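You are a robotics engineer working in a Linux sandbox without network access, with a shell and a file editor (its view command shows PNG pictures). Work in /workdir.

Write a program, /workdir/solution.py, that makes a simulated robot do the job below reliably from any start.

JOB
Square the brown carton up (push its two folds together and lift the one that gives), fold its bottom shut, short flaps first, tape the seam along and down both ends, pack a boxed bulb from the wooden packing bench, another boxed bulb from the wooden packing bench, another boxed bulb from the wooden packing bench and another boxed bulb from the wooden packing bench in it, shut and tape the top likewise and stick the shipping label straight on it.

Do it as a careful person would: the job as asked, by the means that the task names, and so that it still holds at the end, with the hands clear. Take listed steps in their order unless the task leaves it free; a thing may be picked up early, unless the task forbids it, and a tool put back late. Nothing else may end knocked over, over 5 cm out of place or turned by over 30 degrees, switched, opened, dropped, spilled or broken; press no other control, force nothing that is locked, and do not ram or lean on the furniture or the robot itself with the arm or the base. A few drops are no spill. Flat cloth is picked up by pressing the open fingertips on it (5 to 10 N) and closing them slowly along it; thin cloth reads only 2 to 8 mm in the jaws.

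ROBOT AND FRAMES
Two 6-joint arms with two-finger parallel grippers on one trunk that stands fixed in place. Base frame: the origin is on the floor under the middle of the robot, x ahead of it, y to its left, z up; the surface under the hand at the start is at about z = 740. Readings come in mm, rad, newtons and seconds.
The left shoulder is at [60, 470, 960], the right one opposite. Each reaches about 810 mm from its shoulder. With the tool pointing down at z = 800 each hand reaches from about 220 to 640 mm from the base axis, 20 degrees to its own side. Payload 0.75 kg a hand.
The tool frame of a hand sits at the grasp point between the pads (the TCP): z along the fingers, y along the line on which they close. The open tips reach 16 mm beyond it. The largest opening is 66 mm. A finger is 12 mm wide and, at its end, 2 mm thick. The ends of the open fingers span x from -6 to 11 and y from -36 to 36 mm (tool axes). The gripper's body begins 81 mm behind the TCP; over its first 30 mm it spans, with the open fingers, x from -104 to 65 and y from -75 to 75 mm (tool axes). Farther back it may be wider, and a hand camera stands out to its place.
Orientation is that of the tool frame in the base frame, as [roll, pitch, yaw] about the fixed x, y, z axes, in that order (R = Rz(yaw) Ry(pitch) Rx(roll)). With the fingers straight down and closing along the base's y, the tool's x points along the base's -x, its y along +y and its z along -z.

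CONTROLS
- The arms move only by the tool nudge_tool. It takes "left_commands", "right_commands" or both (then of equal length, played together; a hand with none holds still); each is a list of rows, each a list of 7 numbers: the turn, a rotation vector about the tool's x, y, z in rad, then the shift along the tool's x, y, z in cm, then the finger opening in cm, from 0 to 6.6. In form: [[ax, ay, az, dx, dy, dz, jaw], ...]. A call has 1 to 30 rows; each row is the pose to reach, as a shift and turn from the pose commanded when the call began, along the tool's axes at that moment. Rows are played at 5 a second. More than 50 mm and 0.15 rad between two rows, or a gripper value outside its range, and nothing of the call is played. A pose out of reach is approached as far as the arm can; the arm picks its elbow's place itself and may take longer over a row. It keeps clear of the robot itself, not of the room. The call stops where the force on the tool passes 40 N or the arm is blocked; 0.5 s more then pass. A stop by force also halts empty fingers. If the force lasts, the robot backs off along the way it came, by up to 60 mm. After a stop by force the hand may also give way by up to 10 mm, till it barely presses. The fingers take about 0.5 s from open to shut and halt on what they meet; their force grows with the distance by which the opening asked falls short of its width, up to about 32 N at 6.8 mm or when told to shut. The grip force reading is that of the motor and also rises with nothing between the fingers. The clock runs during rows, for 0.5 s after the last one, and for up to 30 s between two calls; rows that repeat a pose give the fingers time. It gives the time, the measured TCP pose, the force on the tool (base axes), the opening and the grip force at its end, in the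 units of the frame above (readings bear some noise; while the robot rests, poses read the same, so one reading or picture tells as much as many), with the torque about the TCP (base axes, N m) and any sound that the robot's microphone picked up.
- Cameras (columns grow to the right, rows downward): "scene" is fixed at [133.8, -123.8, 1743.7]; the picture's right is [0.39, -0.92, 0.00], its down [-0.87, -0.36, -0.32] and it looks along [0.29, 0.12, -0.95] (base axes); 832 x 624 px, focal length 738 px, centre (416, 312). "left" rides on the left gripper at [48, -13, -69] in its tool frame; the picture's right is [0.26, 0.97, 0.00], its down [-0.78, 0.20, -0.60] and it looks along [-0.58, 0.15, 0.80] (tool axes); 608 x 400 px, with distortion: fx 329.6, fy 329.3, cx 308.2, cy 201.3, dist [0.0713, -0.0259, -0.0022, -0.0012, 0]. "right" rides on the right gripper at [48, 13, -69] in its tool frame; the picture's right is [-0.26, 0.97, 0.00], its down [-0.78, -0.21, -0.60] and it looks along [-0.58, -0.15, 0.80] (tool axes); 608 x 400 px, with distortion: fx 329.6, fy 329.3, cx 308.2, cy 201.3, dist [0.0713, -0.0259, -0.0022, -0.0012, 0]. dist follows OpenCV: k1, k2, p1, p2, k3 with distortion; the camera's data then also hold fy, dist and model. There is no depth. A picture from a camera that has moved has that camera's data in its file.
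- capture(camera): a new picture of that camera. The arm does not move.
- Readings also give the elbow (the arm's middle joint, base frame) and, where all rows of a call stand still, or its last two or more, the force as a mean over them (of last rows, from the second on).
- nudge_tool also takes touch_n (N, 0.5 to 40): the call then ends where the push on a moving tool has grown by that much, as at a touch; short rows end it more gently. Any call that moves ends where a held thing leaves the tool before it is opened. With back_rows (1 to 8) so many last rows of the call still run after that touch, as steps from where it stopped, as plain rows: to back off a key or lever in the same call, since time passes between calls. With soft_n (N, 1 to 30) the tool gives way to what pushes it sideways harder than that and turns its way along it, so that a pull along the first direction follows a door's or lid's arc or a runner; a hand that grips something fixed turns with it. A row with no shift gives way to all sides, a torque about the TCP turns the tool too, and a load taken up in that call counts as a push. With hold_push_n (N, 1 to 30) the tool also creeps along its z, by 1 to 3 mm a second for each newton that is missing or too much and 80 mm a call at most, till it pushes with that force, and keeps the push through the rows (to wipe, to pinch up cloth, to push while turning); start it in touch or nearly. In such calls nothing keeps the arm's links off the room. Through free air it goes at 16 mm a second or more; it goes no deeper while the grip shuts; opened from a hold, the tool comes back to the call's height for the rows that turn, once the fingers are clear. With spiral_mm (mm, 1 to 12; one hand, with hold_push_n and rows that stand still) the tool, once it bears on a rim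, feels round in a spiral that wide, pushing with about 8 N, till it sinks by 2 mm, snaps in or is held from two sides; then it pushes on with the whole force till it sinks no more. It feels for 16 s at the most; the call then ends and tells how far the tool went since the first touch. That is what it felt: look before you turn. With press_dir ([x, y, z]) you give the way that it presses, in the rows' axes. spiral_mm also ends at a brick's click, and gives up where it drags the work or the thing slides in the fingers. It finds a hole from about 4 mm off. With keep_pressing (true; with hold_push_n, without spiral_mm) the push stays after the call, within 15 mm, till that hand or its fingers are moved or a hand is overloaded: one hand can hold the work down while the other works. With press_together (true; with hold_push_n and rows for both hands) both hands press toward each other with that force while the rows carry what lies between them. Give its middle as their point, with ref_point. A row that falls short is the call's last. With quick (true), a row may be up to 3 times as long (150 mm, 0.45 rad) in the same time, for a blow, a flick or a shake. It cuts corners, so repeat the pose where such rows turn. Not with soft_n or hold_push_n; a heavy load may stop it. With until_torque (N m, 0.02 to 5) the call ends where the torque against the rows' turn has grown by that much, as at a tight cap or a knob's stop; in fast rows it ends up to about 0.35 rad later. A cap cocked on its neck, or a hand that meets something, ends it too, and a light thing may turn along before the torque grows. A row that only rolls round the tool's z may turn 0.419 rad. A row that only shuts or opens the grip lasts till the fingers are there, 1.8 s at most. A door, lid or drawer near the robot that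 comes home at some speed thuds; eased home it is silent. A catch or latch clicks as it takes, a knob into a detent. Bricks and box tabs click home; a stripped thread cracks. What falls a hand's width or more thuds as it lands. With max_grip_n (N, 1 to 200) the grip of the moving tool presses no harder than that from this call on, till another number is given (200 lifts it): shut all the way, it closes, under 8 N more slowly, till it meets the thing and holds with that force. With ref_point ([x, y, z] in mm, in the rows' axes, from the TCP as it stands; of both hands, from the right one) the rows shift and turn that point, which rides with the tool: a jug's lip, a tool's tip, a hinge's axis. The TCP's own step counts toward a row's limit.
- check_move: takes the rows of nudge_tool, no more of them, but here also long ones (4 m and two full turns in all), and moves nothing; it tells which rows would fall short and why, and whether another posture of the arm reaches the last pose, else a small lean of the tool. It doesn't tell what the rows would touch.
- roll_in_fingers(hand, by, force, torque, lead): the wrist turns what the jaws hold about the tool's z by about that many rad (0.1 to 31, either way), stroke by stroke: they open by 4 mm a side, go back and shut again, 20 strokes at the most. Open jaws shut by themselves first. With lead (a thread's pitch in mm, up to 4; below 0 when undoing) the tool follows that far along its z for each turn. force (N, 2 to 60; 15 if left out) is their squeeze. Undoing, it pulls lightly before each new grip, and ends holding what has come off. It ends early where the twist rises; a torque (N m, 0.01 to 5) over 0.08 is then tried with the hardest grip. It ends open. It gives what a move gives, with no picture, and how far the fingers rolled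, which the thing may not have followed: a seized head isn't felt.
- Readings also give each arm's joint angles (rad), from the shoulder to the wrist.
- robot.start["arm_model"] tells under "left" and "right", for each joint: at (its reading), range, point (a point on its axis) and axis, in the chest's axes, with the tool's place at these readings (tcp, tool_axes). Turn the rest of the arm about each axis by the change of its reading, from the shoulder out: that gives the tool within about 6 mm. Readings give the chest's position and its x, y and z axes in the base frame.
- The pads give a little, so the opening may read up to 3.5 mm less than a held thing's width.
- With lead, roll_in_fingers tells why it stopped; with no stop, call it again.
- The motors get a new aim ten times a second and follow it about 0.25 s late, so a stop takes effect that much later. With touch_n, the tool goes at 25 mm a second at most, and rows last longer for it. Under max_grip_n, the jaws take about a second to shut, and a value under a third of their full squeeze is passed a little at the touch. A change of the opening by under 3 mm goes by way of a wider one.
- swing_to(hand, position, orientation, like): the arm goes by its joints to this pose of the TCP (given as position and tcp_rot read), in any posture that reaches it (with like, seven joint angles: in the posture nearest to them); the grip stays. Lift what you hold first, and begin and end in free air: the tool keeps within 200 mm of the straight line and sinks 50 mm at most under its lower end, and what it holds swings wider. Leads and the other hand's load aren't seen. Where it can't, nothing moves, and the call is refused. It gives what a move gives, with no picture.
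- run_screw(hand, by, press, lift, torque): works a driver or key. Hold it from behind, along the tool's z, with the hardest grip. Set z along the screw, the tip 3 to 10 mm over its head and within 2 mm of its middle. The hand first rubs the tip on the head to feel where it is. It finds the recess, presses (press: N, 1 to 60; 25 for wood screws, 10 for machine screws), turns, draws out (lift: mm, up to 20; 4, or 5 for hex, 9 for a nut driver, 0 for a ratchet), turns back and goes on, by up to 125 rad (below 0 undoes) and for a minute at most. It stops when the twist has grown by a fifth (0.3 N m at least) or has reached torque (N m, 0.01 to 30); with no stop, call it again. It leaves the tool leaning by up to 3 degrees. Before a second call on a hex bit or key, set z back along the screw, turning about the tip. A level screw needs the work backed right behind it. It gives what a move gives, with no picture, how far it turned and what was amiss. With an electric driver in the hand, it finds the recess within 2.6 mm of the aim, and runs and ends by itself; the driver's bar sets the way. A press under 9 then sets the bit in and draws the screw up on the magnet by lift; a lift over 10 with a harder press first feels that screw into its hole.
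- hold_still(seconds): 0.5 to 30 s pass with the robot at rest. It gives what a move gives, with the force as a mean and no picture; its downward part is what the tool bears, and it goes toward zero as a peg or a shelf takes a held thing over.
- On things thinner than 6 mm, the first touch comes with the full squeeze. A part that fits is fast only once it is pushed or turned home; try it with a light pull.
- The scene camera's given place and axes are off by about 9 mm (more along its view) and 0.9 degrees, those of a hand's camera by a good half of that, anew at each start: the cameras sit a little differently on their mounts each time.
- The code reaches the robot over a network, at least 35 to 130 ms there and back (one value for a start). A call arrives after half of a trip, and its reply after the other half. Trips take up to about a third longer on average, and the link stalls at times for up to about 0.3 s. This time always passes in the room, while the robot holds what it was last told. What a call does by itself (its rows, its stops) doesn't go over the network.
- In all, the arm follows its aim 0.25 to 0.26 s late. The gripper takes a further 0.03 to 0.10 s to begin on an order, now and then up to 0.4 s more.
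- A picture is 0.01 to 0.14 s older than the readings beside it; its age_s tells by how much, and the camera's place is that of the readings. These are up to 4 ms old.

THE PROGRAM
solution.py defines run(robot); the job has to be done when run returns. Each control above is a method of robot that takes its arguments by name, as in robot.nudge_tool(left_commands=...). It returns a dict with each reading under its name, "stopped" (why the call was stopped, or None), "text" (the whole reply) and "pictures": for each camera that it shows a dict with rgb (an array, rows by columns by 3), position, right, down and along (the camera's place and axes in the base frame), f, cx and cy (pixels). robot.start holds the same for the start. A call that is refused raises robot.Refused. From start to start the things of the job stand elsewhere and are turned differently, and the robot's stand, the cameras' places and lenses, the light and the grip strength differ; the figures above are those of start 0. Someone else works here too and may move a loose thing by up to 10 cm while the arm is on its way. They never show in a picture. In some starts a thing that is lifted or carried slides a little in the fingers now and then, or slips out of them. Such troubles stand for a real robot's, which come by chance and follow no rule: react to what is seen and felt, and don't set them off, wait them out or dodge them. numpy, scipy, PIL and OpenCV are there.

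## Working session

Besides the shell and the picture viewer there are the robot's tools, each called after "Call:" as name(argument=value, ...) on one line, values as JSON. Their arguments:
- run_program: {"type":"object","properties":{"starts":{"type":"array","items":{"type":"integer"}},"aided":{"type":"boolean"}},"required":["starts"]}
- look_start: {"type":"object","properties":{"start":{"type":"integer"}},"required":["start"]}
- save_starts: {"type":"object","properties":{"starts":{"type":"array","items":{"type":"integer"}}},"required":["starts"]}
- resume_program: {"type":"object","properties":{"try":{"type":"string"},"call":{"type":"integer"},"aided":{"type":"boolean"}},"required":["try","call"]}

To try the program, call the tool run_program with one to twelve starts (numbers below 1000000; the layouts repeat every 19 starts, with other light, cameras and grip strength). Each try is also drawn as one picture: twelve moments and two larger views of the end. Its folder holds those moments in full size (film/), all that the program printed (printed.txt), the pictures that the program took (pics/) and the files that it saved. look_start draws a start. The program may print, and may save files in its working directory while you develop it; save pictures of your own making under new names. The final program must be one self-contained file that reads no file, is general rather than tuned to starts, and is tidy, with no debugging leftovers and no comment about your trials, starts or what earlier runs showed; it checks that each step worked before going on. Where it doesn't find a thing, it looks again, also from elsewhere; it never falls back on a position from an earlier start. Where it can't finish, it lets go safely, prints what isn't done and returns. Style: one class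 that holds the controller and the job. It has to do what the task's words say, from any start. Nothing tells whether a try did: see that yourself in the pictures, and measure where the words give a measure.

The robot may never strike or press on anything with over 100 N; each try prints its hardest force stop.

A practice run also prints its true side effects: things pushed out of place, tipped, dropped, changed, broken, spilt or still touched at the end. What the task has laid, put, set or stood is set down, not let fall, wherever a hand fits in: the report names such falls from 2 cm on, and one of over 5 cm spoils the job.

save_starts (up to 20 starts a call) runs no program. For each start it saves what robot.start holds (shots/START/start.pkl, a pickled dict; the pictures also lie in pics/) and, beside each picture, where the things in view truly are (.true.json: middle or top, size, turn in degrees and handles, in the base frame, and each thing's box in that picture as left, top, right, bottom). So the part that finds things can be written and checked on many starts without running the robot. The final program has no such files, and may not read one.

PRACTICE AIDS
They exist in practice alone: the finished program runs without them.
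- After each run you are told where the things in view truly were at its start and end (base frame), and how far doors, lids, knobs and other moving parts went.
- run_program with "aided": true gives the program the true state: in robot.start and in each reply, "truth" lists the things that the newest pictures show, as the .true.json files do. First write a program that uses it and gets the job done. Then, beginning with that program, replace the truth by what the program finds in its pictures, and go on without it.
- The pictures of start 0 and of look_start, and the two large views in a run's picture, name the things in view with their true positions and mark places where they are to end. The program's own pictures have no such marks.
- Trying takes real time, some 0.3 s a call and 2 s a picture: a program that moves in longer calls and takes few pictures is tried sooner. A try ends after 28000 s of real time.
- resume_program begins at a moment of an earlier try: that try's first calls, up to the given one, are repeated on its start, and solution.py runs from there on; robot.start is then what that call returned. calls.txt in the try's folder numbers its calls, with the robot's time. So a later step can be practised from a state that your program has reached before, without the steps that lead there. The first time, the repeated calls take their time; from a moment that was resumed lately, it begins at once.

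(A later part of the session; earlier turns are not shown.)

```bash
cd /workdir; python3 -c "
import json,pickle
seen=set()
for i in range(19):
    for c in ['scene','left','right']:
        for t in json.load(open(f'shots/{i}/pics/000_{c}.true.json'))['things']:
            if t['name'] not in seen:
                seen.add(t['name']); print(i,t)
"
```

```text
0 {'name': 'boxed bulb', 'centre': [303.0, 70.0, 764.0], 'size': [88.0, 48.0, 48.0], 'yaw': 3.0, 'tilt': 0, 'foot_top_z': [740.0, 788.0], 'box': [306, 348, 365, 426]}
0 {'name': 'brown carton inside', 'top': [340.0, -140.0, 823.0], 'size': [228.0, 148.0], 'yaw': -90.0}
0 {'name': 'shipping label', 'centre': [575.0, 115.0, 815.0], 'size': [76.0, 114.0, 0.0], 'yaw': -90.0, 'tilt': 0, 'foot_top_z': [814.0, 816.0], 'box': [342, 154, 422, 238]}
0 {'name': 'brown carton left wall', 'centre': [390.0, -100.0, 748.0], 'moves': 'turns', 'axis': [-1.0, 0.0, 0.0], 'pivot': [390.0, -180.0, 749.0], 'now': 2.0, 'shut_open': [90.0, 0.0], 'box': [406, 326, 540, 434]}
0 {'name': 'brown carton back wall', 'centre': [390.0, -300.0, 751.0], 'moves': 'turns', 'axis': [-1.0, 0.0, 0.0], 'pivot': [390.0, -420.0, 749.0], 'now': 178.0, 'shut_open': [90.0, 0.0], 'box': [514, 362, 681, 503]}
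0 {'name': 'brown carton front bottom flap', 'centre': [294.0, -140.0, 742.0], 'handles': [[261.0, -101.0, 742.0]], 'moves': 'turns', 'axis': [0.0, 1.0, 0.0], 'pivot': [334.0, -140.0, 742.0], 'now': 0.0, 'shut_open': [90.0, 0.0], 'box': [385, 437, 548, 516]}
0 {'name': 'brown carton left bottom flap', 'centre': [298.0, -100.0, 748.0], 'handles': [[265.0, -125.0, 749.0]], 'moves': 'turns', 'axis': [0.0, -1.0, 0.03], 'pivot': [338.0, -100.0, 748.0], 'now': 0.0, 'shut_open': [90.0, 0.0], 'box': [386, 392, 513, 489]}
0 {'name': 'brown carton front top flap', 'centre': [486.0, -140.0, 742.0], 'handles': [[519.0, -140.0, 742.0]], 'moves': 'turns', 'axis': [0.0, -1.0, 0.0], 'pivot': [446.0, -140.0, 742.0], 'now': 0.0, 'shut_open': [90.0, 0.0], 'box': [457, 277, 557, 364]}
0 {'name': 'brown carton back bottom flap', 'centre': [294.0, -300.0, 751.0], 'handles': [[262.0, -339.0, 751.0]], 'moves': 'turns', 'axis': [0.0, -1.0, 0.0], 'pivot': [334.0, -300.0, 751.0], 'now': 0.0, 'shut_open': [90.0, 0.0], 'box': [496, 438, 683, 564]}
0 {'name': 'brown carton left top flap', 'centre': [482.0, -100.0, 748.0], 'handles': [[515.0, -100.0, 748.0]], 'moves': 'turns', 'axis': [0.0, 1.0, -0.03], 'pivot': [442.0, -100.0, 748.0], 'now': 0.0, 'shut_open': [90.0, 0.0], 'box': [437, 278, 553, 364]}
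0 {'name': 'brown carton back top flap', 'centre': [486.0, -300.0, 751.0], 'handles': [[519.0, -300.0, 751.0]], 'moves': 'turns', 'axis': [0.0, 1.0, 0.0], 'pivot': [446.0, -300.0, 751.0], 'now': 0.0, 'shut_open': [90.0, 0.0], 'box': [544, 325, 721, 414]}
0 {'name': 'label feeder', 'centre': [601.0, 115.0, 777.0], 'size': [120.0, 118.0, 75.0], 'yaw': -90.0, 'tilt': 0, 'foot_top_z': [740.0, 815.0], 'box': [338, 136, 442, 245]}
0 {'name': 'carton leaflet', 'centre': [642.0, -190.0, 873.0], 'size': [420.0, 193.0, 265.0], 'yaw': -90.0, 'tilt': 0, 'foot_top_z': [740.0, 1005.0], 'box': [436, 64, 829, 358]}
1 {'name': 'brown carton', 'centre': [443.0, -229.0, 742.0], 'size': [240.0, 111.0, 4.0], 'yaw': -88.0, 'tilt': 0, 'foot_top_z': [740.0, 743.0]}
6 {'name': 'brown carton right wall', 'centre': [397.0, -398.0, 745.0], 'moves': 'turns', 'axis': [-0.99, -0.11, 0.0], 'pivot': [389.0, -318.0, 743.0], 'now': 2.0, 'shut_open': [90.0, 0.0], 'box': [475, 527, 541, 578]}
```

```bash
mkdir -p /workdir/dev; cd /workdir; cat > solution.py <<'EOF'
import numpy as np, cv2, time
from scipy.spatial.transform import Rotation as Rot
def rpy(v): return Rot.from_euler('xyz', v).as_matrix()
def frame(z, x):
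    z=np.array(z,float); z/=np.linalg.norm(z); x=np.array(x,float); x-=z*(x@z); x/=np.linalg.norm(x)
    return np.column_stack([x,np.cross(z,x),z])
class C:
    def __init__(s, robot):
        s.r=robot; s.last=robot.start
        s.cmd={h:(np.array(s.last[h+'_position']), rpy(s.last[h+'_tcp_rot'])) for h in ('left','right')}
    def go(s,h,p,R,jaw=6.6,**kw):
        p0,R0=s.cmd[h]; p=np.array(p,float)
        d=R0.T@(p-p0); w=Rot.from_matrix(R0.T@R).as_rotvec()
        n=int(max(np.linalg.norm(d)/35,np.linalg.norm(w)/.12))+1
        rows=[[*(w*k/n),*(d*k/n/10),jaw] for k in range(1,n+1)]
        rows=[[float(x) for x in r] for r in rows+[rows[-1]]*2]
        t=time.time()
        s.last=s.r.nudge_tool(**{h+'_commands':rows},**kw)
        print('go',h,p,np.round(Rot.from_matrix(R).as_euler('xyz'),3),'real',time.time()-t,list(s.last['pictures']))
        print(s.last['text'])
        s.cmd[h]=(p,R)
    def cap(s,c):
        r=s.r.capture(camera=c); print(r['text']); print([k for k in r]); 
        for t in r.get('truth',[]): print('   ',t)
def run(robot):
    c=C(robot)
    print(dir(robot))
    D=frame([0,0,-1],[-1,0,0])
    c.go('left',[330,330,1000],D)
    c.go('right',[330,-200,1000],frame([0.35,0,-1],[-1,0,0]))
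    c.cap('right')
    c.go('right',[430,-100,960],frame([0.5,0,-1],[-1,0,0]))
    c.cap('right')
    c.go('right',[430,-280,960],frame([0.5,0,-1],[-1,0,0]))
    c.cap('right')
    c.go('right',[420,-560,920],D)
    c.cap('right'); c.cap('scene')
    c.go('right',[480,-600,880],D)
    c.cap('right')
    c.go('right',[480,-470,860],frame([0,-0.3,-1],[0,1,0]))
    c.cap('right')
    c.go('right',[480,-470,960],frame([0,-0.3,-1],[0,1,0]))
    c.go('right',[480,-750,960],frame([0,0.3,-1],[-1,0,0]))
    c.go('right',[480,-750,840],frame([0,0.3,-1],[0,-1,0]))
    c.cap('right')
    c.go('left',[470,115,880],D)
    c.cap('left')
    c.go('left',[460,115,840],frame([0.5,0,-1],[-1,0,0]))
    c.cap('left'); c.cap('scene')
EOF
```

```text
(no output)
```

Call:
run_program(starts=[0], aided=true)

```text
start 0: the program ran to its end; ended at 30 s after 23 calls; force stops 0; side effects: none; picture: runs/003_start0/film.png
truly, at the start (base frame, mm): boxed bulb middle [303.0, 70.0, 764.0], turned 3.0 degrees; brown carton inside top [340.0, -140.0, 823.0], turned -90.0 degrees; boxed bulb middle [407.0, 20.0, 764.0], turned 178.0 degrees; boxed bulb middle [435.0, 164.0, 764.0], turned 5.0 degrees; boxed bulb middle [309.0, 165.0, 764.0], turned -4.0 degrees; shipping label middle [575.0, 115.0, 815.0], turned -90.0 degrees; brown carton left wall middle [390.0, -100.0, 748.0], turned to 2.0 degrees (shut 90.0, open 0.0); brown carton back wall middle [390.0, -300.0, 751.0], turned to 178.0 degrees (shut 90.0, open 0.0); brown carton front bottom flap middle [294.0, -140.0, 742.0], turned to 0.0 degrees (shut 90.0, open 0.0); brown carton left bottom flap middle [298.0, -100.0, 748.0], turned to 0.0 degrees (shut 90.0, open 0.0); brown carton front top flap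 middle [486.0, -140.0, 742.0], turned to 0.0 degrees (shut 90.0, open 0.0); brown carton back bottom flap middle [294.0, -300.0, 751.0], turned to 0.0 degrees (shut 90.0, open 0.0); brown carton left top flap middle [482.0, -100.0, 748.0], turned to 0.0 degrees (shut 90.0, open 0.0); brown carton back top flap middle [486.0, -300.0, 751.0], turned to 0.0 degrees (shut 90.0, open 0.0); label feeder middle [601.0, 115.0, 777.0], turned -90.0 degrees; carton leaflet middle [642.0, -190.0, 873.0], turned -90.0 degrees
truly, at the end (base frame, mm): boxed bulb middle [303.0, 70.0, 764.0], turned 3.0 degrees; brown carton inside top [340.0, -140.0, 823.0], turned -90.0 degrees; boxed bulb middle [407.0, 20.0, 764.0], turned 178.0 degrees; boxed bulb middle [435.0, 164.0, 764.0], turned 5.0 degrees; boxed bulb middle [309.0, 165.0, 764.0], turned -4.0 degrees; shipping label middle [575.0, 115.0, 815.0], turned -90.0 degrees; label feeder middle [601.0, 115.0, 777.0], turned -90.0 degrees; red tape gun middle [424.0, -548.0, 769.0], turned 5.0 degrees; brown carton left top flap middle [482.0, -100.0, 748.0], turned to 0.0 degrees (shut 90.0, open 0.0); brown carton left wall middle [390.0, -100.0, 748.0], turned to 2.0 degrees (shut 90.0, open 0.0); brown carton front top flap middle [486.0, -140.0, 742.0], turned to 0.0 degrees (shut 90.0, open 0.0); brown carton left bottom flap middle [298.0, -100.0, 748.0], turned to 0.0 degrees (shut 90.0, open 0.0); brown carton front bottom flap middle [294.0, -140.0, 742.0], turned to 0.0 degrees (shut 90.0, open 0.0); carton leaflet middle [642.0, -190.0, 873.0], turned -90.0 degrees; brown carton back top flap middle [486.0, -300.0, 751.0], turned to 0.0 degrees (shut 90.0, open 0.0); brown carton back wall middle [390.0, -300.0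, 751.0], turned to 178.0 degrees (shut 90.0, open 0.0)
truly, parts that move: brown carton left wall turns from 90 (shut) to 0 (open) degrees: 2 at the start, 2 to 2 on the way, 2 at the end; brown carton back wall turns from 90 (shut) to 0 (open) degrees: 178 at the start, 178 to 178 on the way, 178 at the end; brown carton front bottom flap turns from 90 (shut) to 0 (open) degrees: 0 at the start, 0 to 0 on the way, 0 at the end; brown carton left bottom flap turns from 90 (shut) to 0 (open) degrees: 0 at the start, 0 to 0 on the way, 0 at the end; brown carton front top flap turns from 90 (shut) to 0 (open) degrees: 0 at the start, 0 to 0 on the way, 0 at the end; brown carton back bottom flap turns from 90 (shut) to 0 (open) degrees: 0 at the start, 0 to 0 on the way, 0 at the end; brown carton left top flap turns from 90 (shut) to 0 (open) degrees: 0 at the start, 0 to 0 on the way, 0 at the end; brown carton back top flap turns from 90 (shut) to 0 (open) degrees: 0 at the start, 0 to 0 on the way, 0 at the end
, 'yaw': 178.0, 'tilt': 0, 'foot_top_z': [740.0, 788.0]}
    {'name': 'boxed bulb', 'centre': [435.0, 164.0, 764.0], 'size': [88.0, 48.0, 48.0], 'yaw': 5.0, 'tilt': 0, 'foot_top_z': [740.0, 788.0]}
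    {'name': 'boxed bulb', 'centre': [309.0, 165.0, 764.0], 'size': [88.0, 48.0, 48.0], 'yaw': -4.0, 'tilt': 0, 'foot_top_z': [740.0, 788.0]}
    {'name': 'shipping label', 'centre': [575.0, 115.0, 815.0], 'size': [76.0, 114.0, 0.0], 'yaw': -90.0, 'tilt': 0, 'foot_top_z': [814.0, 816.0]}
    {'name': 'label feeder', 'centre': [601.0, 115.0, 777.0], 'size': [120.0, 118.0, 75.0], 'yaw': -90.0, 'tilt': 0, 'foot_top_z': [740.0, 815.0]}
    {'name': 'red tape gun', 'centre': [424.0, -548.0, 769.0], 'size': [307.0, 125.0, 58.0], 'yaw': 5.0, 'tilt': 0, 'foot_top_z': [740.0, 798.0], 'handles': [[332.0, -573.0, 769.0]]}
    {'name': 'brown carton left top flap', 'centre': [482.0, -100.0, 748.0], 'handles': [[515.0, -100.0, 748.0]], 'moves': 'turns', 'axis': [0.0, 1.0, -0.03], 'pivot': [442.0, -100.0, 748.0], 'now': 0.0, 'shut_open': [90.0, 0.0]}
    {'name': 'brown carton left wall', 'centre': [390.0, -100.0, 748.0], 'moves': 'turns', 'axis': [-1.0, 0.0, 0.0], 'pivot': [390.0, -180.0, 749.0], 'now': 2.0, 'shut_open': [90.0, 0.0]}
    {'name': 'brown carton front top flap', 'centre': [486.0, -140.0, 742.0], 'handles': [[519.0, -140.0, 742.0]], 'moves': 'turns', 'axis': [0.0, -1.0, 0.0], 'pivot': [446.0, -140.0, 742.0], 'now': 0.0, 'shut_open': [90.0, 0.0]}
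    {'name': 'brown carton left bottom flap', 'centre': [298.0, -100.0, 748.0], 'handles': [[265.0, -125.0, 749.0]], 'moves': 'turns', 'axis': [0.0, -1.0, 0.03], 'pivot': [338.0, -100.0, 748.0], 'now': 0.0, 'shut_open': [90.0, 0.0]}
    {'name': 'brown carton front bottom flap', 'centre': [294.0, -140.0, 742.0], 'handles': [[261.0, -101.0, 742.0]], 'moves': 'turns', 'axis': [0.0, 1.0, 0.0], 'pivot': [334.0, -140.0, 742.0], 'now': 0.0, 'shut_open': [90.0, 0.0]}
    {'name': 'carton leaflet', 'centre': [642.0, -190.0, 873.0], 'size': [420.0, 193.0, 265.0], 'yaw': -90.0, 'tilt': 0, 'foot_top_z': [740.0, 1005.0]}
    {'name': 'brown carton back top flap', 'centre': [486.0, -300.0, 751.0], 'handles': [[519.0, -300.0, 751.0]], 'moves': 'turns', 'axis': [0.0, 1.0, 0.0], 'pivot': [446.0, -300.0, 751.0], 'now': 0.0, 'shut_open': [90.0, 0.0]}
    {'name': 'brown carton back wall', 'centre': [390.0, -300.0, 751.0], 'moves': 'turns', 'axis': [-1.0, 0.0, 0.0], 'pivot': [390.0, -420.0, 749.0], 'now': 178.0, 'shut_open': [90.0, 0.0]}
```

```bash
cd /workdir/runs/003_start0; ls . pics film; cat calls.txt | cut -c1-150 | head -8; grep -v "^    {" printed.txt | grep -v "^\['" | head -60
```

```text
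.:
calls.txt
film
film.png
pics
printed.txt
solution.py

film:
00_0s.png
01_6s.png
02_6s.png
03_11s.png
04_11s.png
05_16s.png
06_16s.png
07_21s.png
08_28s.png
09_30s.png
10_30s.png
11_30s.png

pics:
000_left.json
000_left.png
000_right.json
000_right.png
000_scene.json
000_scene.png
003_right.json
003_right.png
006_right.json
006_right.png
008_right.json
008_right.png
010_right.json
010_right.png
012_scene.json
012_scene.png
014_right.json
014_right.png
017_right.json
017_right.png
022_right.json
022_right.png
025_left.json
025_left.png
027_left.json
027_left.png
028_scene.json
028_scene.png
1 2.0 s nudge_tool
2 3.5 s nudge_tool
3 3.6 s capture
4 5.5 s nudge_tool
5 5.6 s capture
6 7.7 s nudge_tool
7 7.8 s capture
8 10.5 s nudge_tool
go left [ 330.  330. 1000.] [3.142 0.    3.142] real 2.0463616847991943 []
time: 2.0
left_position: [332.5, 329.5, 999.9]
left_tcp_rot: [-3.138, -0.002, -3.138]
left_ft_force: [2.5, -1.0, 1.0]
left_mean force: [2.69, -1.41, 0.55]
left_moment: [-0.01, -0.07, 0.0]
left_opening: 66.0
left_gripper_force: 0.0
left_joint angles: [0.473, -0.152, 0.0, 1.944, 0.005, 1.349, 0.475]
left_elbow: [71.9, 463.9, 1266.0]
right_position: [373.3, -185.3, 1002.4]
right_tcp_rot: [-3.133, -0.012, -3.138]
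right_ft_force: [0.0, 0.5, 0.3]
right_mean force: [0.65, 0.24, 0.44]
right_moment: [-0.03, 0.05, 0.01]
right_opening: 66.0
right_gripper_force: 0.0
right_joint angles: [0.737, 0.237, 0.0, 1.452, 0.002, 1.468, 0.731]
right_elbow: [155.0, -384.1, 1237.9]
left joints allow a turn about the tool's z of: [3.491, -2.443]
chest position: [-0.0, 0.0, 960.0]
chest axes: [[1.0, 0.0, 0.0], [0.0, 1.0, 0.0], [0.0, 0.0, 1.0]]
go right [ 330. -200. 1000.] [3.142 0.337 3.142] real 1.7040433883666992 []
time: 3.5
left_position: [332.2, 329.6, 999.8]
left_tcp_rot: [-3.138, -0.002, -3.138]
left_ft_force: [3.7, -1.3, 0.4]
left_mean force: [2.13, -1.53, 0.44]
left_moment: [-0.03, -0.06, 0.01]
left_opening: 66.0
left_gripper_force: 0.1
left_joint angles: [0.473, -0.152, 0.0, 1.944, 0.005, 1.349, 0.475]
left_elbow: [71.9, 463.9, 1266.0]
right_position: [331.4, -197.9, 997.8]
right_tcp_rot: [-3.133, 0.333, 3.14]
right_ft_force: [1.5, 2.8, 0.9]
right_mean force: [1.95, 2.49, 0.26]
right_moment: [-0.08, 0.05, 0.0]
right_opening: 66.0
right_gripper_force: 0.0
right_joint angles: [0.927, -0.024, 0.0, 1.848, -0.298, 1.138, 1.03]
right_elbow: [90.9, -428.1, 1261.0]
right joints allow a turn about the tool's z of: [1.92, -4.014]
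chest position: [-0.0, 0.0, 960.0]
chest axes: [[1.0, 0.0, 0.0], [0.0, 1.0, 0.0], [0.0, 0.0, 1.0]]
taken
go right [ 430. -100.  960.] [3.142 0.464 3.142] real 1.2213551998138428 []
time: 5.5
left_position: [331.8, 329.8, 999.7]
left_tcp_rot: [-3.138, -0.004, -3.138]
left_ft_force: [1.4, -1.9, 0.5]
left_mean force: [2.04, -1.45, 0.23]
left_moment: [-0.02, -0.07, -0.06]
left_opening: 66.0
left_gripper_force: 0.0
left_joint angles: [0.473, -0.152, 0.0, 1.946, 0.005, 1.349, 0.475]
left_elbow: [71.9, 463.9, 1266.0]
right_position: [427.1, -100.6, 960.7]
right_tcp_rot: [-3.14, 0.462, -3.138]
```

```bash
cd /workdir; cat > dev/mont.py <<'EOF'
import sys
from PIL import Image, ImageDraw
# usage: mont.py out cols scale files...
out,cols,sc=sys.argv[1],int(sys.argv[2]),float(sys.argv[3])
fs=sys.argv[4:]
ims=[]
for f in fs:
    rot=False; crop=None
    if '@' in f:
        f,c=f.split('@'); crop=tuple(int(x) for x in c.split(','))
    im=Image.open(f).convert('RGB')
    if crop: im=im.crop(crop)
    if f.endswith(('_left.png','_right.png')): im=im.rotate(180)
    im=im.resize((int(im.width*sc),int(im.height*sc)),Image.LANCZOS)
    ImageDraw.Draw(im).text((3,3),f.split('/')[-1],fill=(255,255,0))
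    ims.append(im)
w=max(i.width for i in ims); h=max(i.height for i in ims)
rows=(len(ims)+cols-1)//cols
W=Image.new('RGB',(w*cols,h*rows))
for j,im in enumerate(ims): W.paste(im,((j%cols)*w,(j//cols)*h))
W.save(out)
EOF
cd runs/003_start0/pics; python3 /workdir/dev/mont.py /tmp/a.png 2 1.5 003_right.png 006_right.png 008_right.png 010_right.png;  python3 /workdir/dev/mont.py /tmp/b.png 2 1.5 014_right.png 017_right.png 022_right.png 027_left.png
```

```text
(no output)
```

View /tmp/a.png

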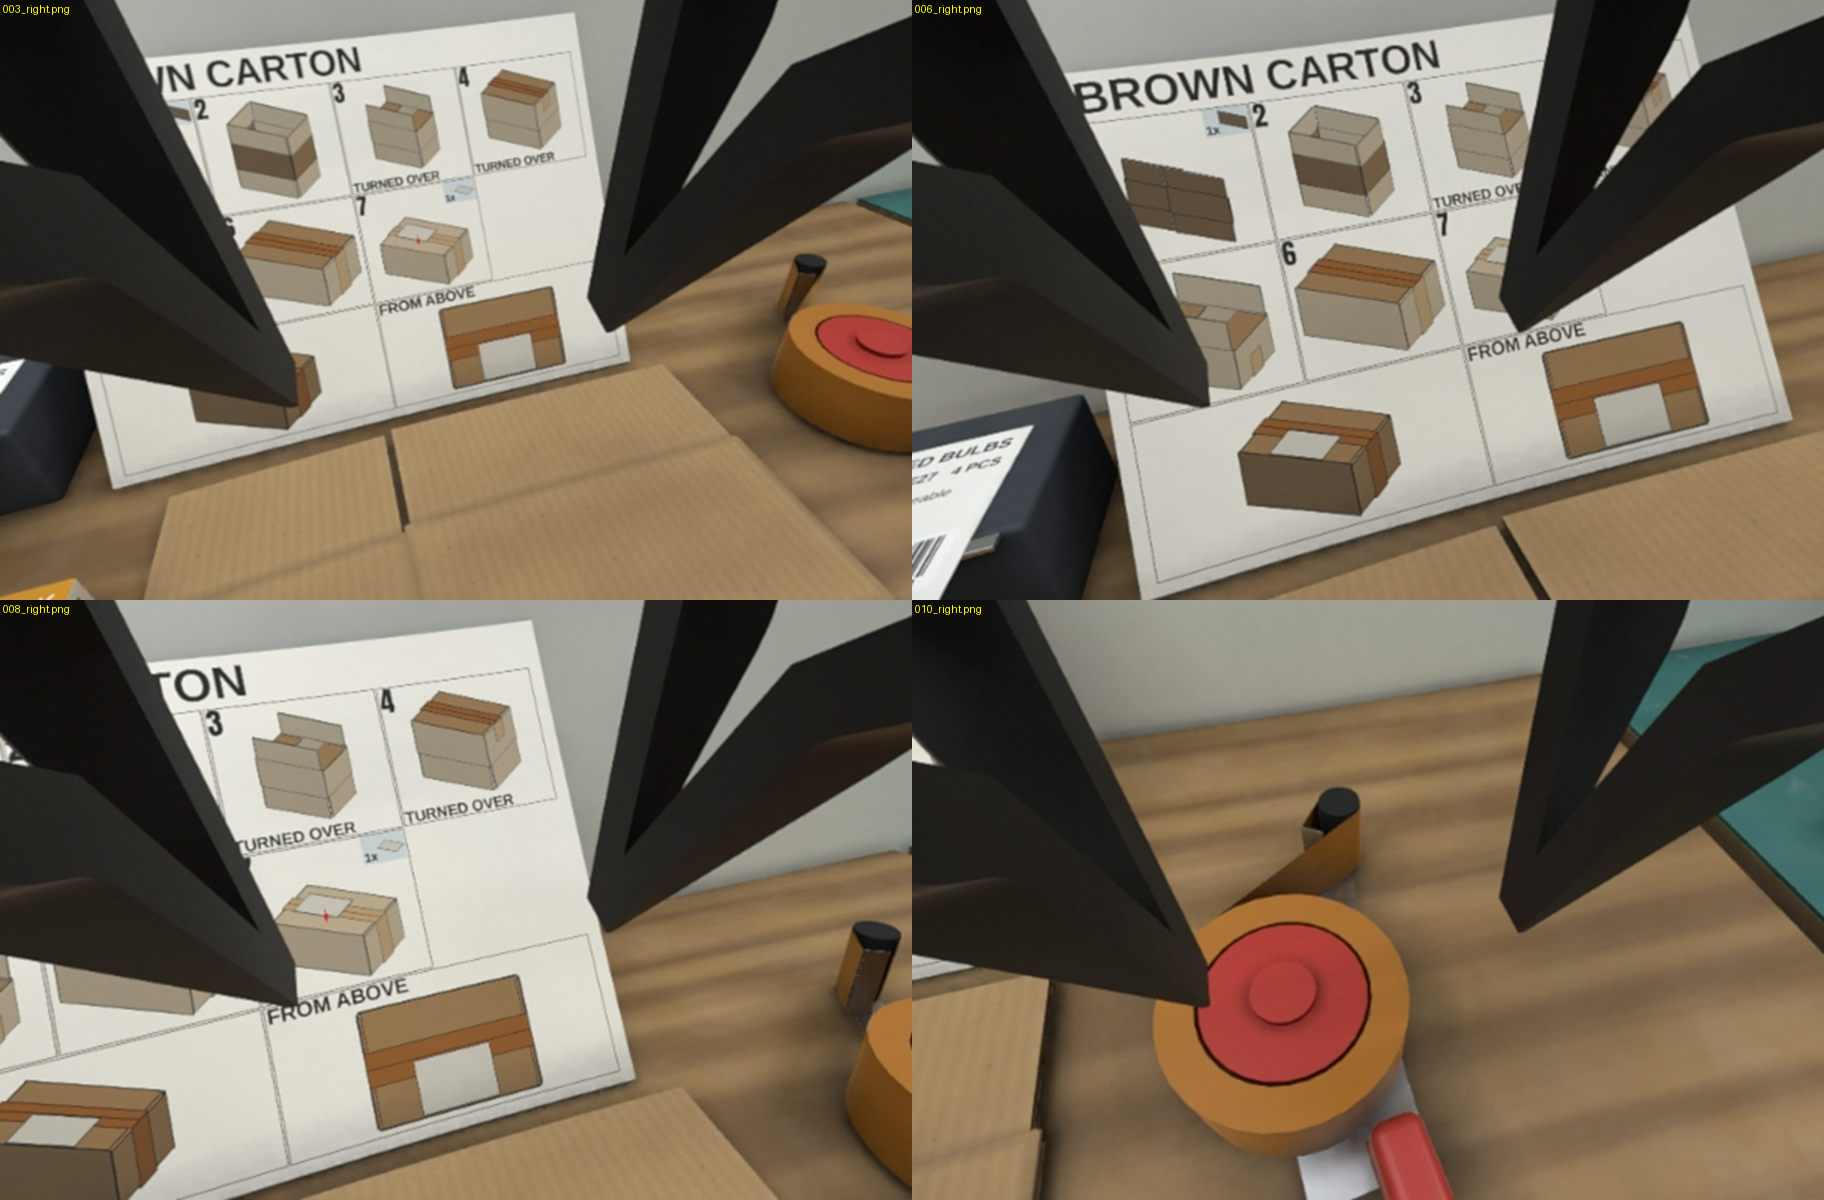

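View /tmp/b.png

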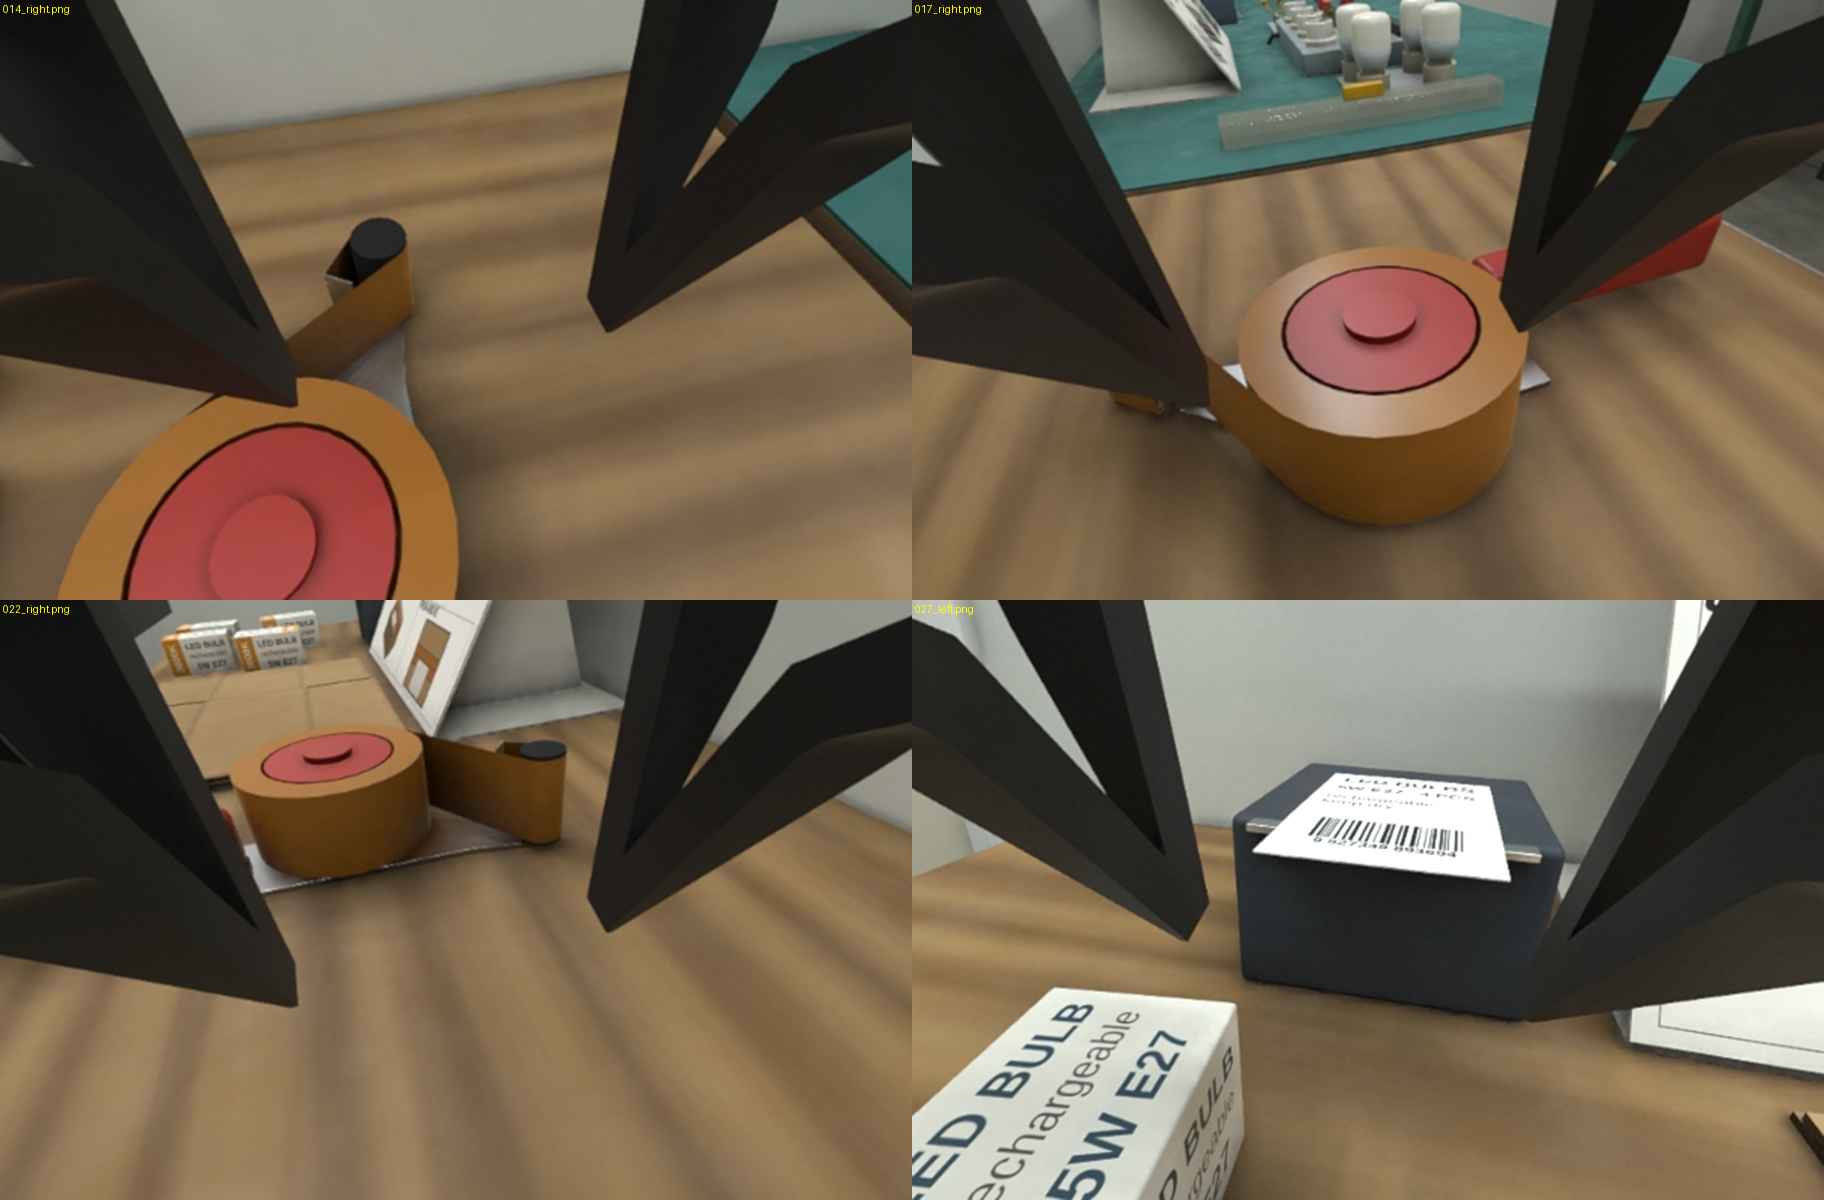

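View /workdir/runs/003_start0/film.png

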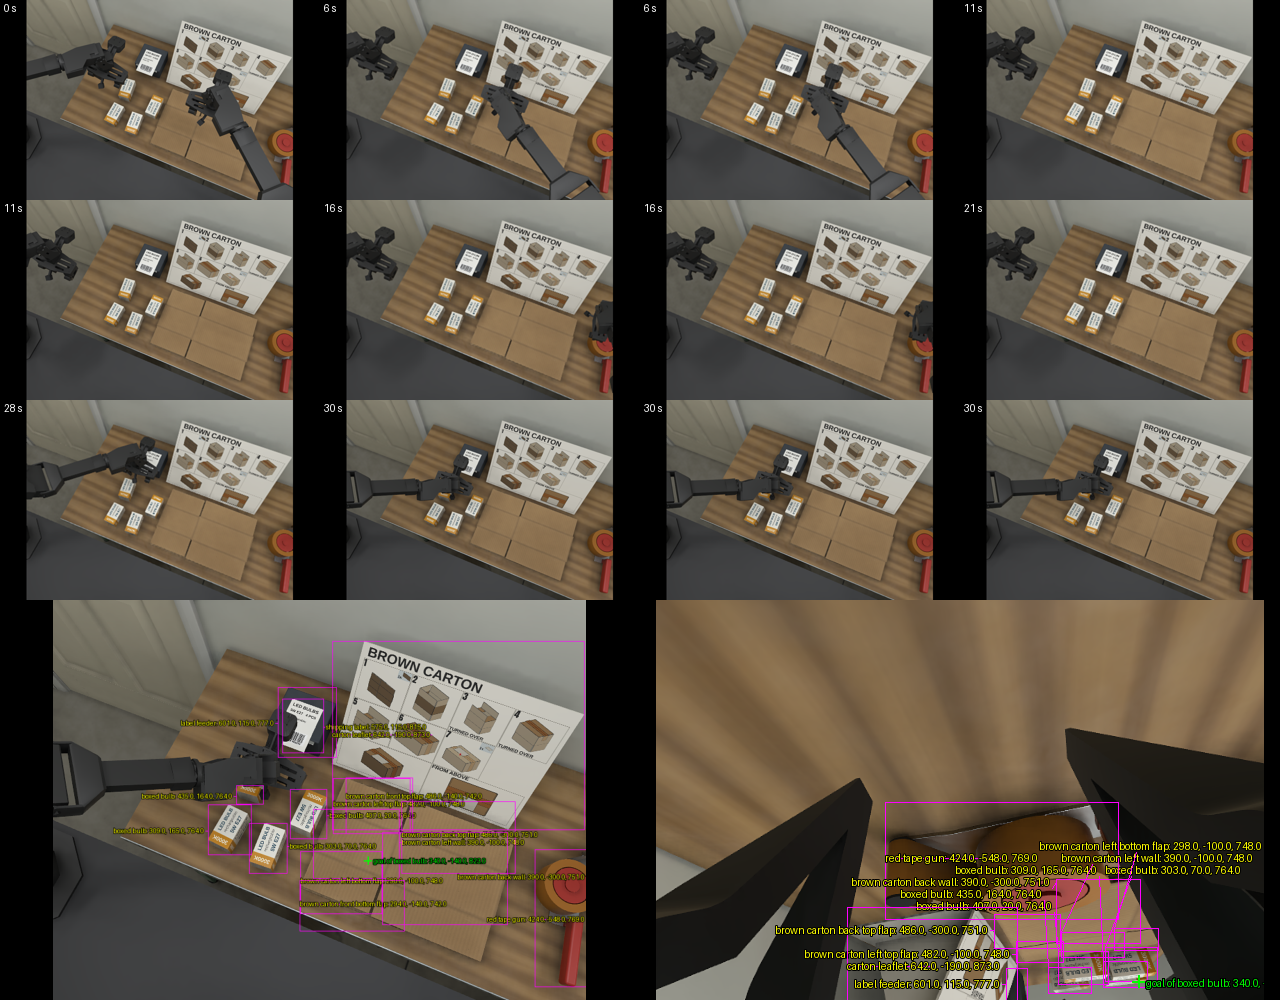

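```bash
cd /workdir; cat > dev/kin.py <<'EOF'
import numpy as np, pickle
from scipy.spatial.transform import Rotation as Rot
S=pickle.load(open('/workdir/shots/0/start.pkl','rb'))
def zero(h):
    m=S['arm_model'][h]
    P=np.array(m['point'],float); A=np.array(m['axis'],float); at=np.array(m['at'])
    tcp=np.array(m['tcp']); R=np.array(m['tool_axes']).T
    for j in range(7):
        if j==2: continue
        a=A[j]/np.linalg.norm(A[j]); Q=Rot.from_rotvec(-a*at[j]).as_matrix()
        for k in range(j+1,7):
            P[k]=P[j]+Q@(P[k]-P[j]); A[k]=Q@A[k]
        tcp=P[j]+Q@(tcp-P[j]); R=Q@R
    return P,A,tcp,R
if __name__=='__main__':
    np.set_printoptions(precision=3,suppress=True)
    for h in('left','right'):
        for x in zero(h): print(x)
EOF
python3 dev/kin.py
```

```text
[[ 60.    470.    -48.1  ]
 [ 60.    470.      0.   ]
 [ 60.    470.      0.   ]
 [119.577 469.952 299.954]
 [119.577 469.973 499.987]
 [119.583 470.021 599.97 ]
 [119.605 470.022 704.685]]
[[ 0.  0. -1.]
 [-0.  1.  0.]
 [ 0.  0.  0.]
 [-0.  1. -0.]
 [-0.  0. -1.]
 [ 0.  1. -0.]
 [-0. -0. -1.]]
[119.556 470.03  799.698]
[[ 1.     0.001 -0.001]
 [-0.001  1.     0.   ]
 [ 0.001 -0.     1.   ]]
[[  60.    -470.     -48.   ]
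 [  60.    -470.       0.   ]
 [  60.    -470.       0.   ]
 [ 119.601 -470.011  299.97 ]
 [ 119.593 -469.967  499.94 ]
 [ 119.593 -469.981  599.892]
 [ 119.509 -469.987  704.604]]
[[ 0.  0.  1.]
 [-0.  1.  0.]
 [ 0.  0.  0.]
 [-0.  1.  0.]
 [ 0. -0.  1.]
 [-0.  1. -0.]
 [-0.  0.  1.]]
[ 119.457 -470.033  799.616]
[[ 1.    -0.001 -0.001]
 [ 0.001  1.     0.   ]
 [ 0.001  0.     1.   ]]
```

```bash
cd /workdir; cat > dev/lib.py <<'EOF'
import numpy as np, cv2, time, pickle, os
from scipy.spatial.transform import Rotation as Rot
np.set_printoptions(precision=2,suppress=True,linewidth=200)
HANDS=('left','right')
X,Y,Z=np.eye(3)
rad=np.radians
def unit(v):
    v=np.asarray(v,float); return v/np.linalg.norm(v)
def turn(axis,deg): return Rot.from_rotvec(unit(axis)*rad(deg)).as_matrix()
def pose(p=(0,0,0),R=np.eye(3)):
    T=np.eye(4); T[:3,:3]=R; T[:3,3]=p; return T
def inv(T): return pose(-T[:3,:3].T@T[:3,3],T[:3,:3].T)
def at(T,p): return np.asarray(p,float)@T[:3,:3].T+T[:3,3]
def aim(z,x):
    z=unit(z); x=np.asarray(x,float); x=unit(x-z*(x@z))
    return np.column_stack([x,np.cross(z,x),z])
def rotvec(R): return Rot.from_matrix(R).as_rotvec()
def blend(A,B,t):
    return pose(A[:3,3]+(B[:3,3]-A[:3,3])*t, A[:3,:3]@Rot.from_rotvec(rotvec(A[:3,:3].T@B[:3,:3])*t).as_matrix())
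DOWN=aim(-Z,-X)
LO=np.array([-3.054,-1.815,.035,-3.054,-1.832,-3.054]); HI=np.array([3.054,1.221,3.106,3.054,2.199,3.054])
def ik(h,T):
    s=-1 if h=='left' else 1
    w=T[:3,3]-199.7*T[:3,2]-np.array([60,-470*s,960.])
    a=np.arctan2(w[1],w[0]); r=np.hypot(w[0],w[1]); d=np.linalg.norm(w)
    L1=np.hypot(59.55,300); b=np.arctan2(59.55,300)
    c=(d*d-L1*L1-300**2)/(2*L1*300)
    if abs(c)>1: return []
    e=np.arccos(c)
    q1=np.arctan2(r,w[2])-np.arctan2(300*np.sin(e),L1+300*np.cos(e))-b; q2=e+b
    M=(turn(Z,np.degrees(a))@turn(Y,np.degrees(q1+q2))).T@T[:3,:3]
    out=[]
    for f in (1,-1):
        q4=f*np.arccos(np.clip(M[2,2],-1,1)); q3=np.arctan2(f*M[1,2],f*M[0,2]); q5=np.arctan2(f*M[2,1],-f*M[2,0])
        q=np.array([s*a,q1,q2,s*q3,q4,s*q5])
        if (q>LO).all() and (q<HI).all(): out.append(q)
    return out
class Base:
    def __init__(s,robot):
        s.r=robot; s.last=robot.start; s.truth={}
        s.cmd={h:s.now(h) for h in HANDS}
        s.jaw={h:(66. if s.last[h+'_opening']>63 else 0.) for h in HANDS}
        s.note(s.last)
    def note(s,r):
        s.tr=r.get('truth',[])
        for t in s.tr:
            if t['name']!='boxed bulb': s.truth[t['name'].replace('brown carton ','')]=t
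    def now(s,h): return pose(s.last[h+'_position'],Rot.from_euler('xyz',s.last[h+'_tcp_rot']).as_matrix())
    def dense(s,h,way,speed,spin):
        out=[]; A=s.cmd[h]
        for B in way:
            n=int(np.ceil(max(np.linalg.norm(B[:3,3]-A[:3,3])/(speed*.2),np.linalg.norm(rotvec(A[:3,:3].T@B[:3,:3]))/(spin*.2),1e-6)))
            out+=[blend(A,B,k/n) for k in range(1,n+1)]; A=B
        return out
    def play(s,tracks,jaw=None,**kw):
        s.jaw.update(jaw or {})
        n=max(len(t) for t in tracks.values())
        tracks={h:list(t)+[t[-1]]*(n-len(t)) for h,t in tracks.items()}
        for i in range(0,n,30):
            args={}
            for h,t in tracks.items():
                I=inv(s.cmd[h]); rows=[]
                for T in t[i:i+30]:
                    D=I@T; rows.append([float(v) for v in (*rotvec(D[:3,:3]),*(D[:3,3]/10),s.jaw[h]/10)])
                args[h+'_commands']=rows
            s.last=s.r.nudge_tool(**args,**kw); s.note(s.last)
            for h,t in tracks.items(): s.cmd[h]=s.now(h) if s.last['stopped'] else t[min(i+29,n-1)]
            s.log(tracks)
            if s.last['stopped']: return False
        return True
    def log(s,tracks):
        L=s.last
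        for h in tracks:
            N=s.now(h); C=s.cmd[h]
            print(f"t{L['time']:.1f} {h[0]} p{N[:3,3].round(0)} e{(N[:3,3]-C[:3,3]).round(1)} er{np.degrees(rotvec(N[:3,:3]@C[:3,:3].T)).round(1)} F{np.array(L[h+'_ft_force'])} M{np.array(L[h+'_moment'])} jaw {L[h+'_opening']} {L[h+'_gripper_force']}")
        if L['stopped']: print('   STOP',L['stopped'])
        for l in L['text'].split('\n'):
            if not l.startswith(('left_','right_','time','chest','left joints allow','right joints allow')): print('   >>',l[:300])
    def move(s,h,*way,jaw=None,speed=180,spin=.7,**kw):
        return s.play({h:s.dense(h,way,speed,spin)},None if jaw is None else {h:jaw},**kw)
    def both(s,l,r,jaw=None,speed=180,spin=.7,**kw):
        return s.play({'left':s.dense('left',l,speed,spin),'right':s.dense('right',r,speed,spin)},jaw,**kw)
    def grip(s,h,jaw,**kw): return s.play({h:[s.cmd[h]]*3},{h:jaw},**kw)
    def cap(s,c='scene',show=True):
        r=s.r.capture(camera=c); s.note(r)
        if show: s.show()
        return r['pictures'][c]
    def show(s):
        o=[]
        for t in s.tr:
            n=t['name'].replace('brown carton ','')
            if 'now' in t: o.append(f"{''.join(w[0] for w in n.split())}={t['now']:.0f}")
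            elif n in('brown carton','red tape gun','shipping label'): o.append(f"{n}{t['centre']} y{t['yaw']} t{t['tilt']}")
            elif n=='inside': o.append(f"in{t['top']} y{t['yaw']}")
        print('   T:',' '.join(o))
EOF
cat > dev/b.sh <<'EOF'
#!/bin/bash
cd /workdir/dev; cat "$@" > ../solution.py; python3 -m py_compile ../solution.py
EOF
chmod +x dev/b.sh
cat > dev/e1.py <<'EOF'
def run(robot):
    s=Base(robot)
    print(os.getcwd(), os.path.exists('/workdir/dev/lib.py'))
    s.both([pose([330,330,1000],DOWN)],[pose([350,-400,1000],DOWN)],jaw={'left':66,'right':66})
    s.cap()
    cx,cy=390,-40
    RL=aim([0,-1,-1.2],[0,-1,0]); RR=aim([0,1,-1.2],[0,1,0])
    tipL=lambda p,R=RL: pose(np.array(p)-16*R[:,2],R)
    tipR=lambda p,R=RR: pose(np.array(p)-16*R[:,2],R)
    s.both([tipL([cx,cy+135,900])],[tipR([cx,cy-300,900])],jaw={'left':40,'right':40})
    s.cap('left');s.cap('right')
    s.both([tipL([cx,cy+135,775])],[tipR([cx,cy-300,775])])
    s.move('left',tipL([cx,cy+135,725]),speed=20,touch_n=5)
    s.move('right',tipR([cx,cy-300,725]),speed=20,touch_n=5)
    s.cap('left');s.cap('right')
    zl=at(s.now('left'),[0,0,16])[2]; zr=at(s.now('right'),[0,0,16])[2]
    s.both([tipL([cx,cy+122,zl+1])],[tipR([cx,cy-280,zr+1])],speed=20)
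    s.cap()
    s.both([tipL([cx,cy+118,zl+1])],[tipR([cx,cy-272,zr+1])],speed=20)
    s.cap()
    for a0,a1 in ((0,20),(20,50),(50,90)):
        s.move('right',*[tipR([cx,cy-120-152*np.cos(rad(a)),zr+1+150*np.sin(rad(a))]) for a in np.arange(a0+5,a1+1,5)],speed=60)
        s.cap()
    s.move('right',tipR([cx,cy-220,zr+150]),speed=60)
    s.cap()
    robot.hold_still(seconds=5)
    s.cap()
EOF
dev/b.sh lib.py e1.py
```

```text
(no output)
```

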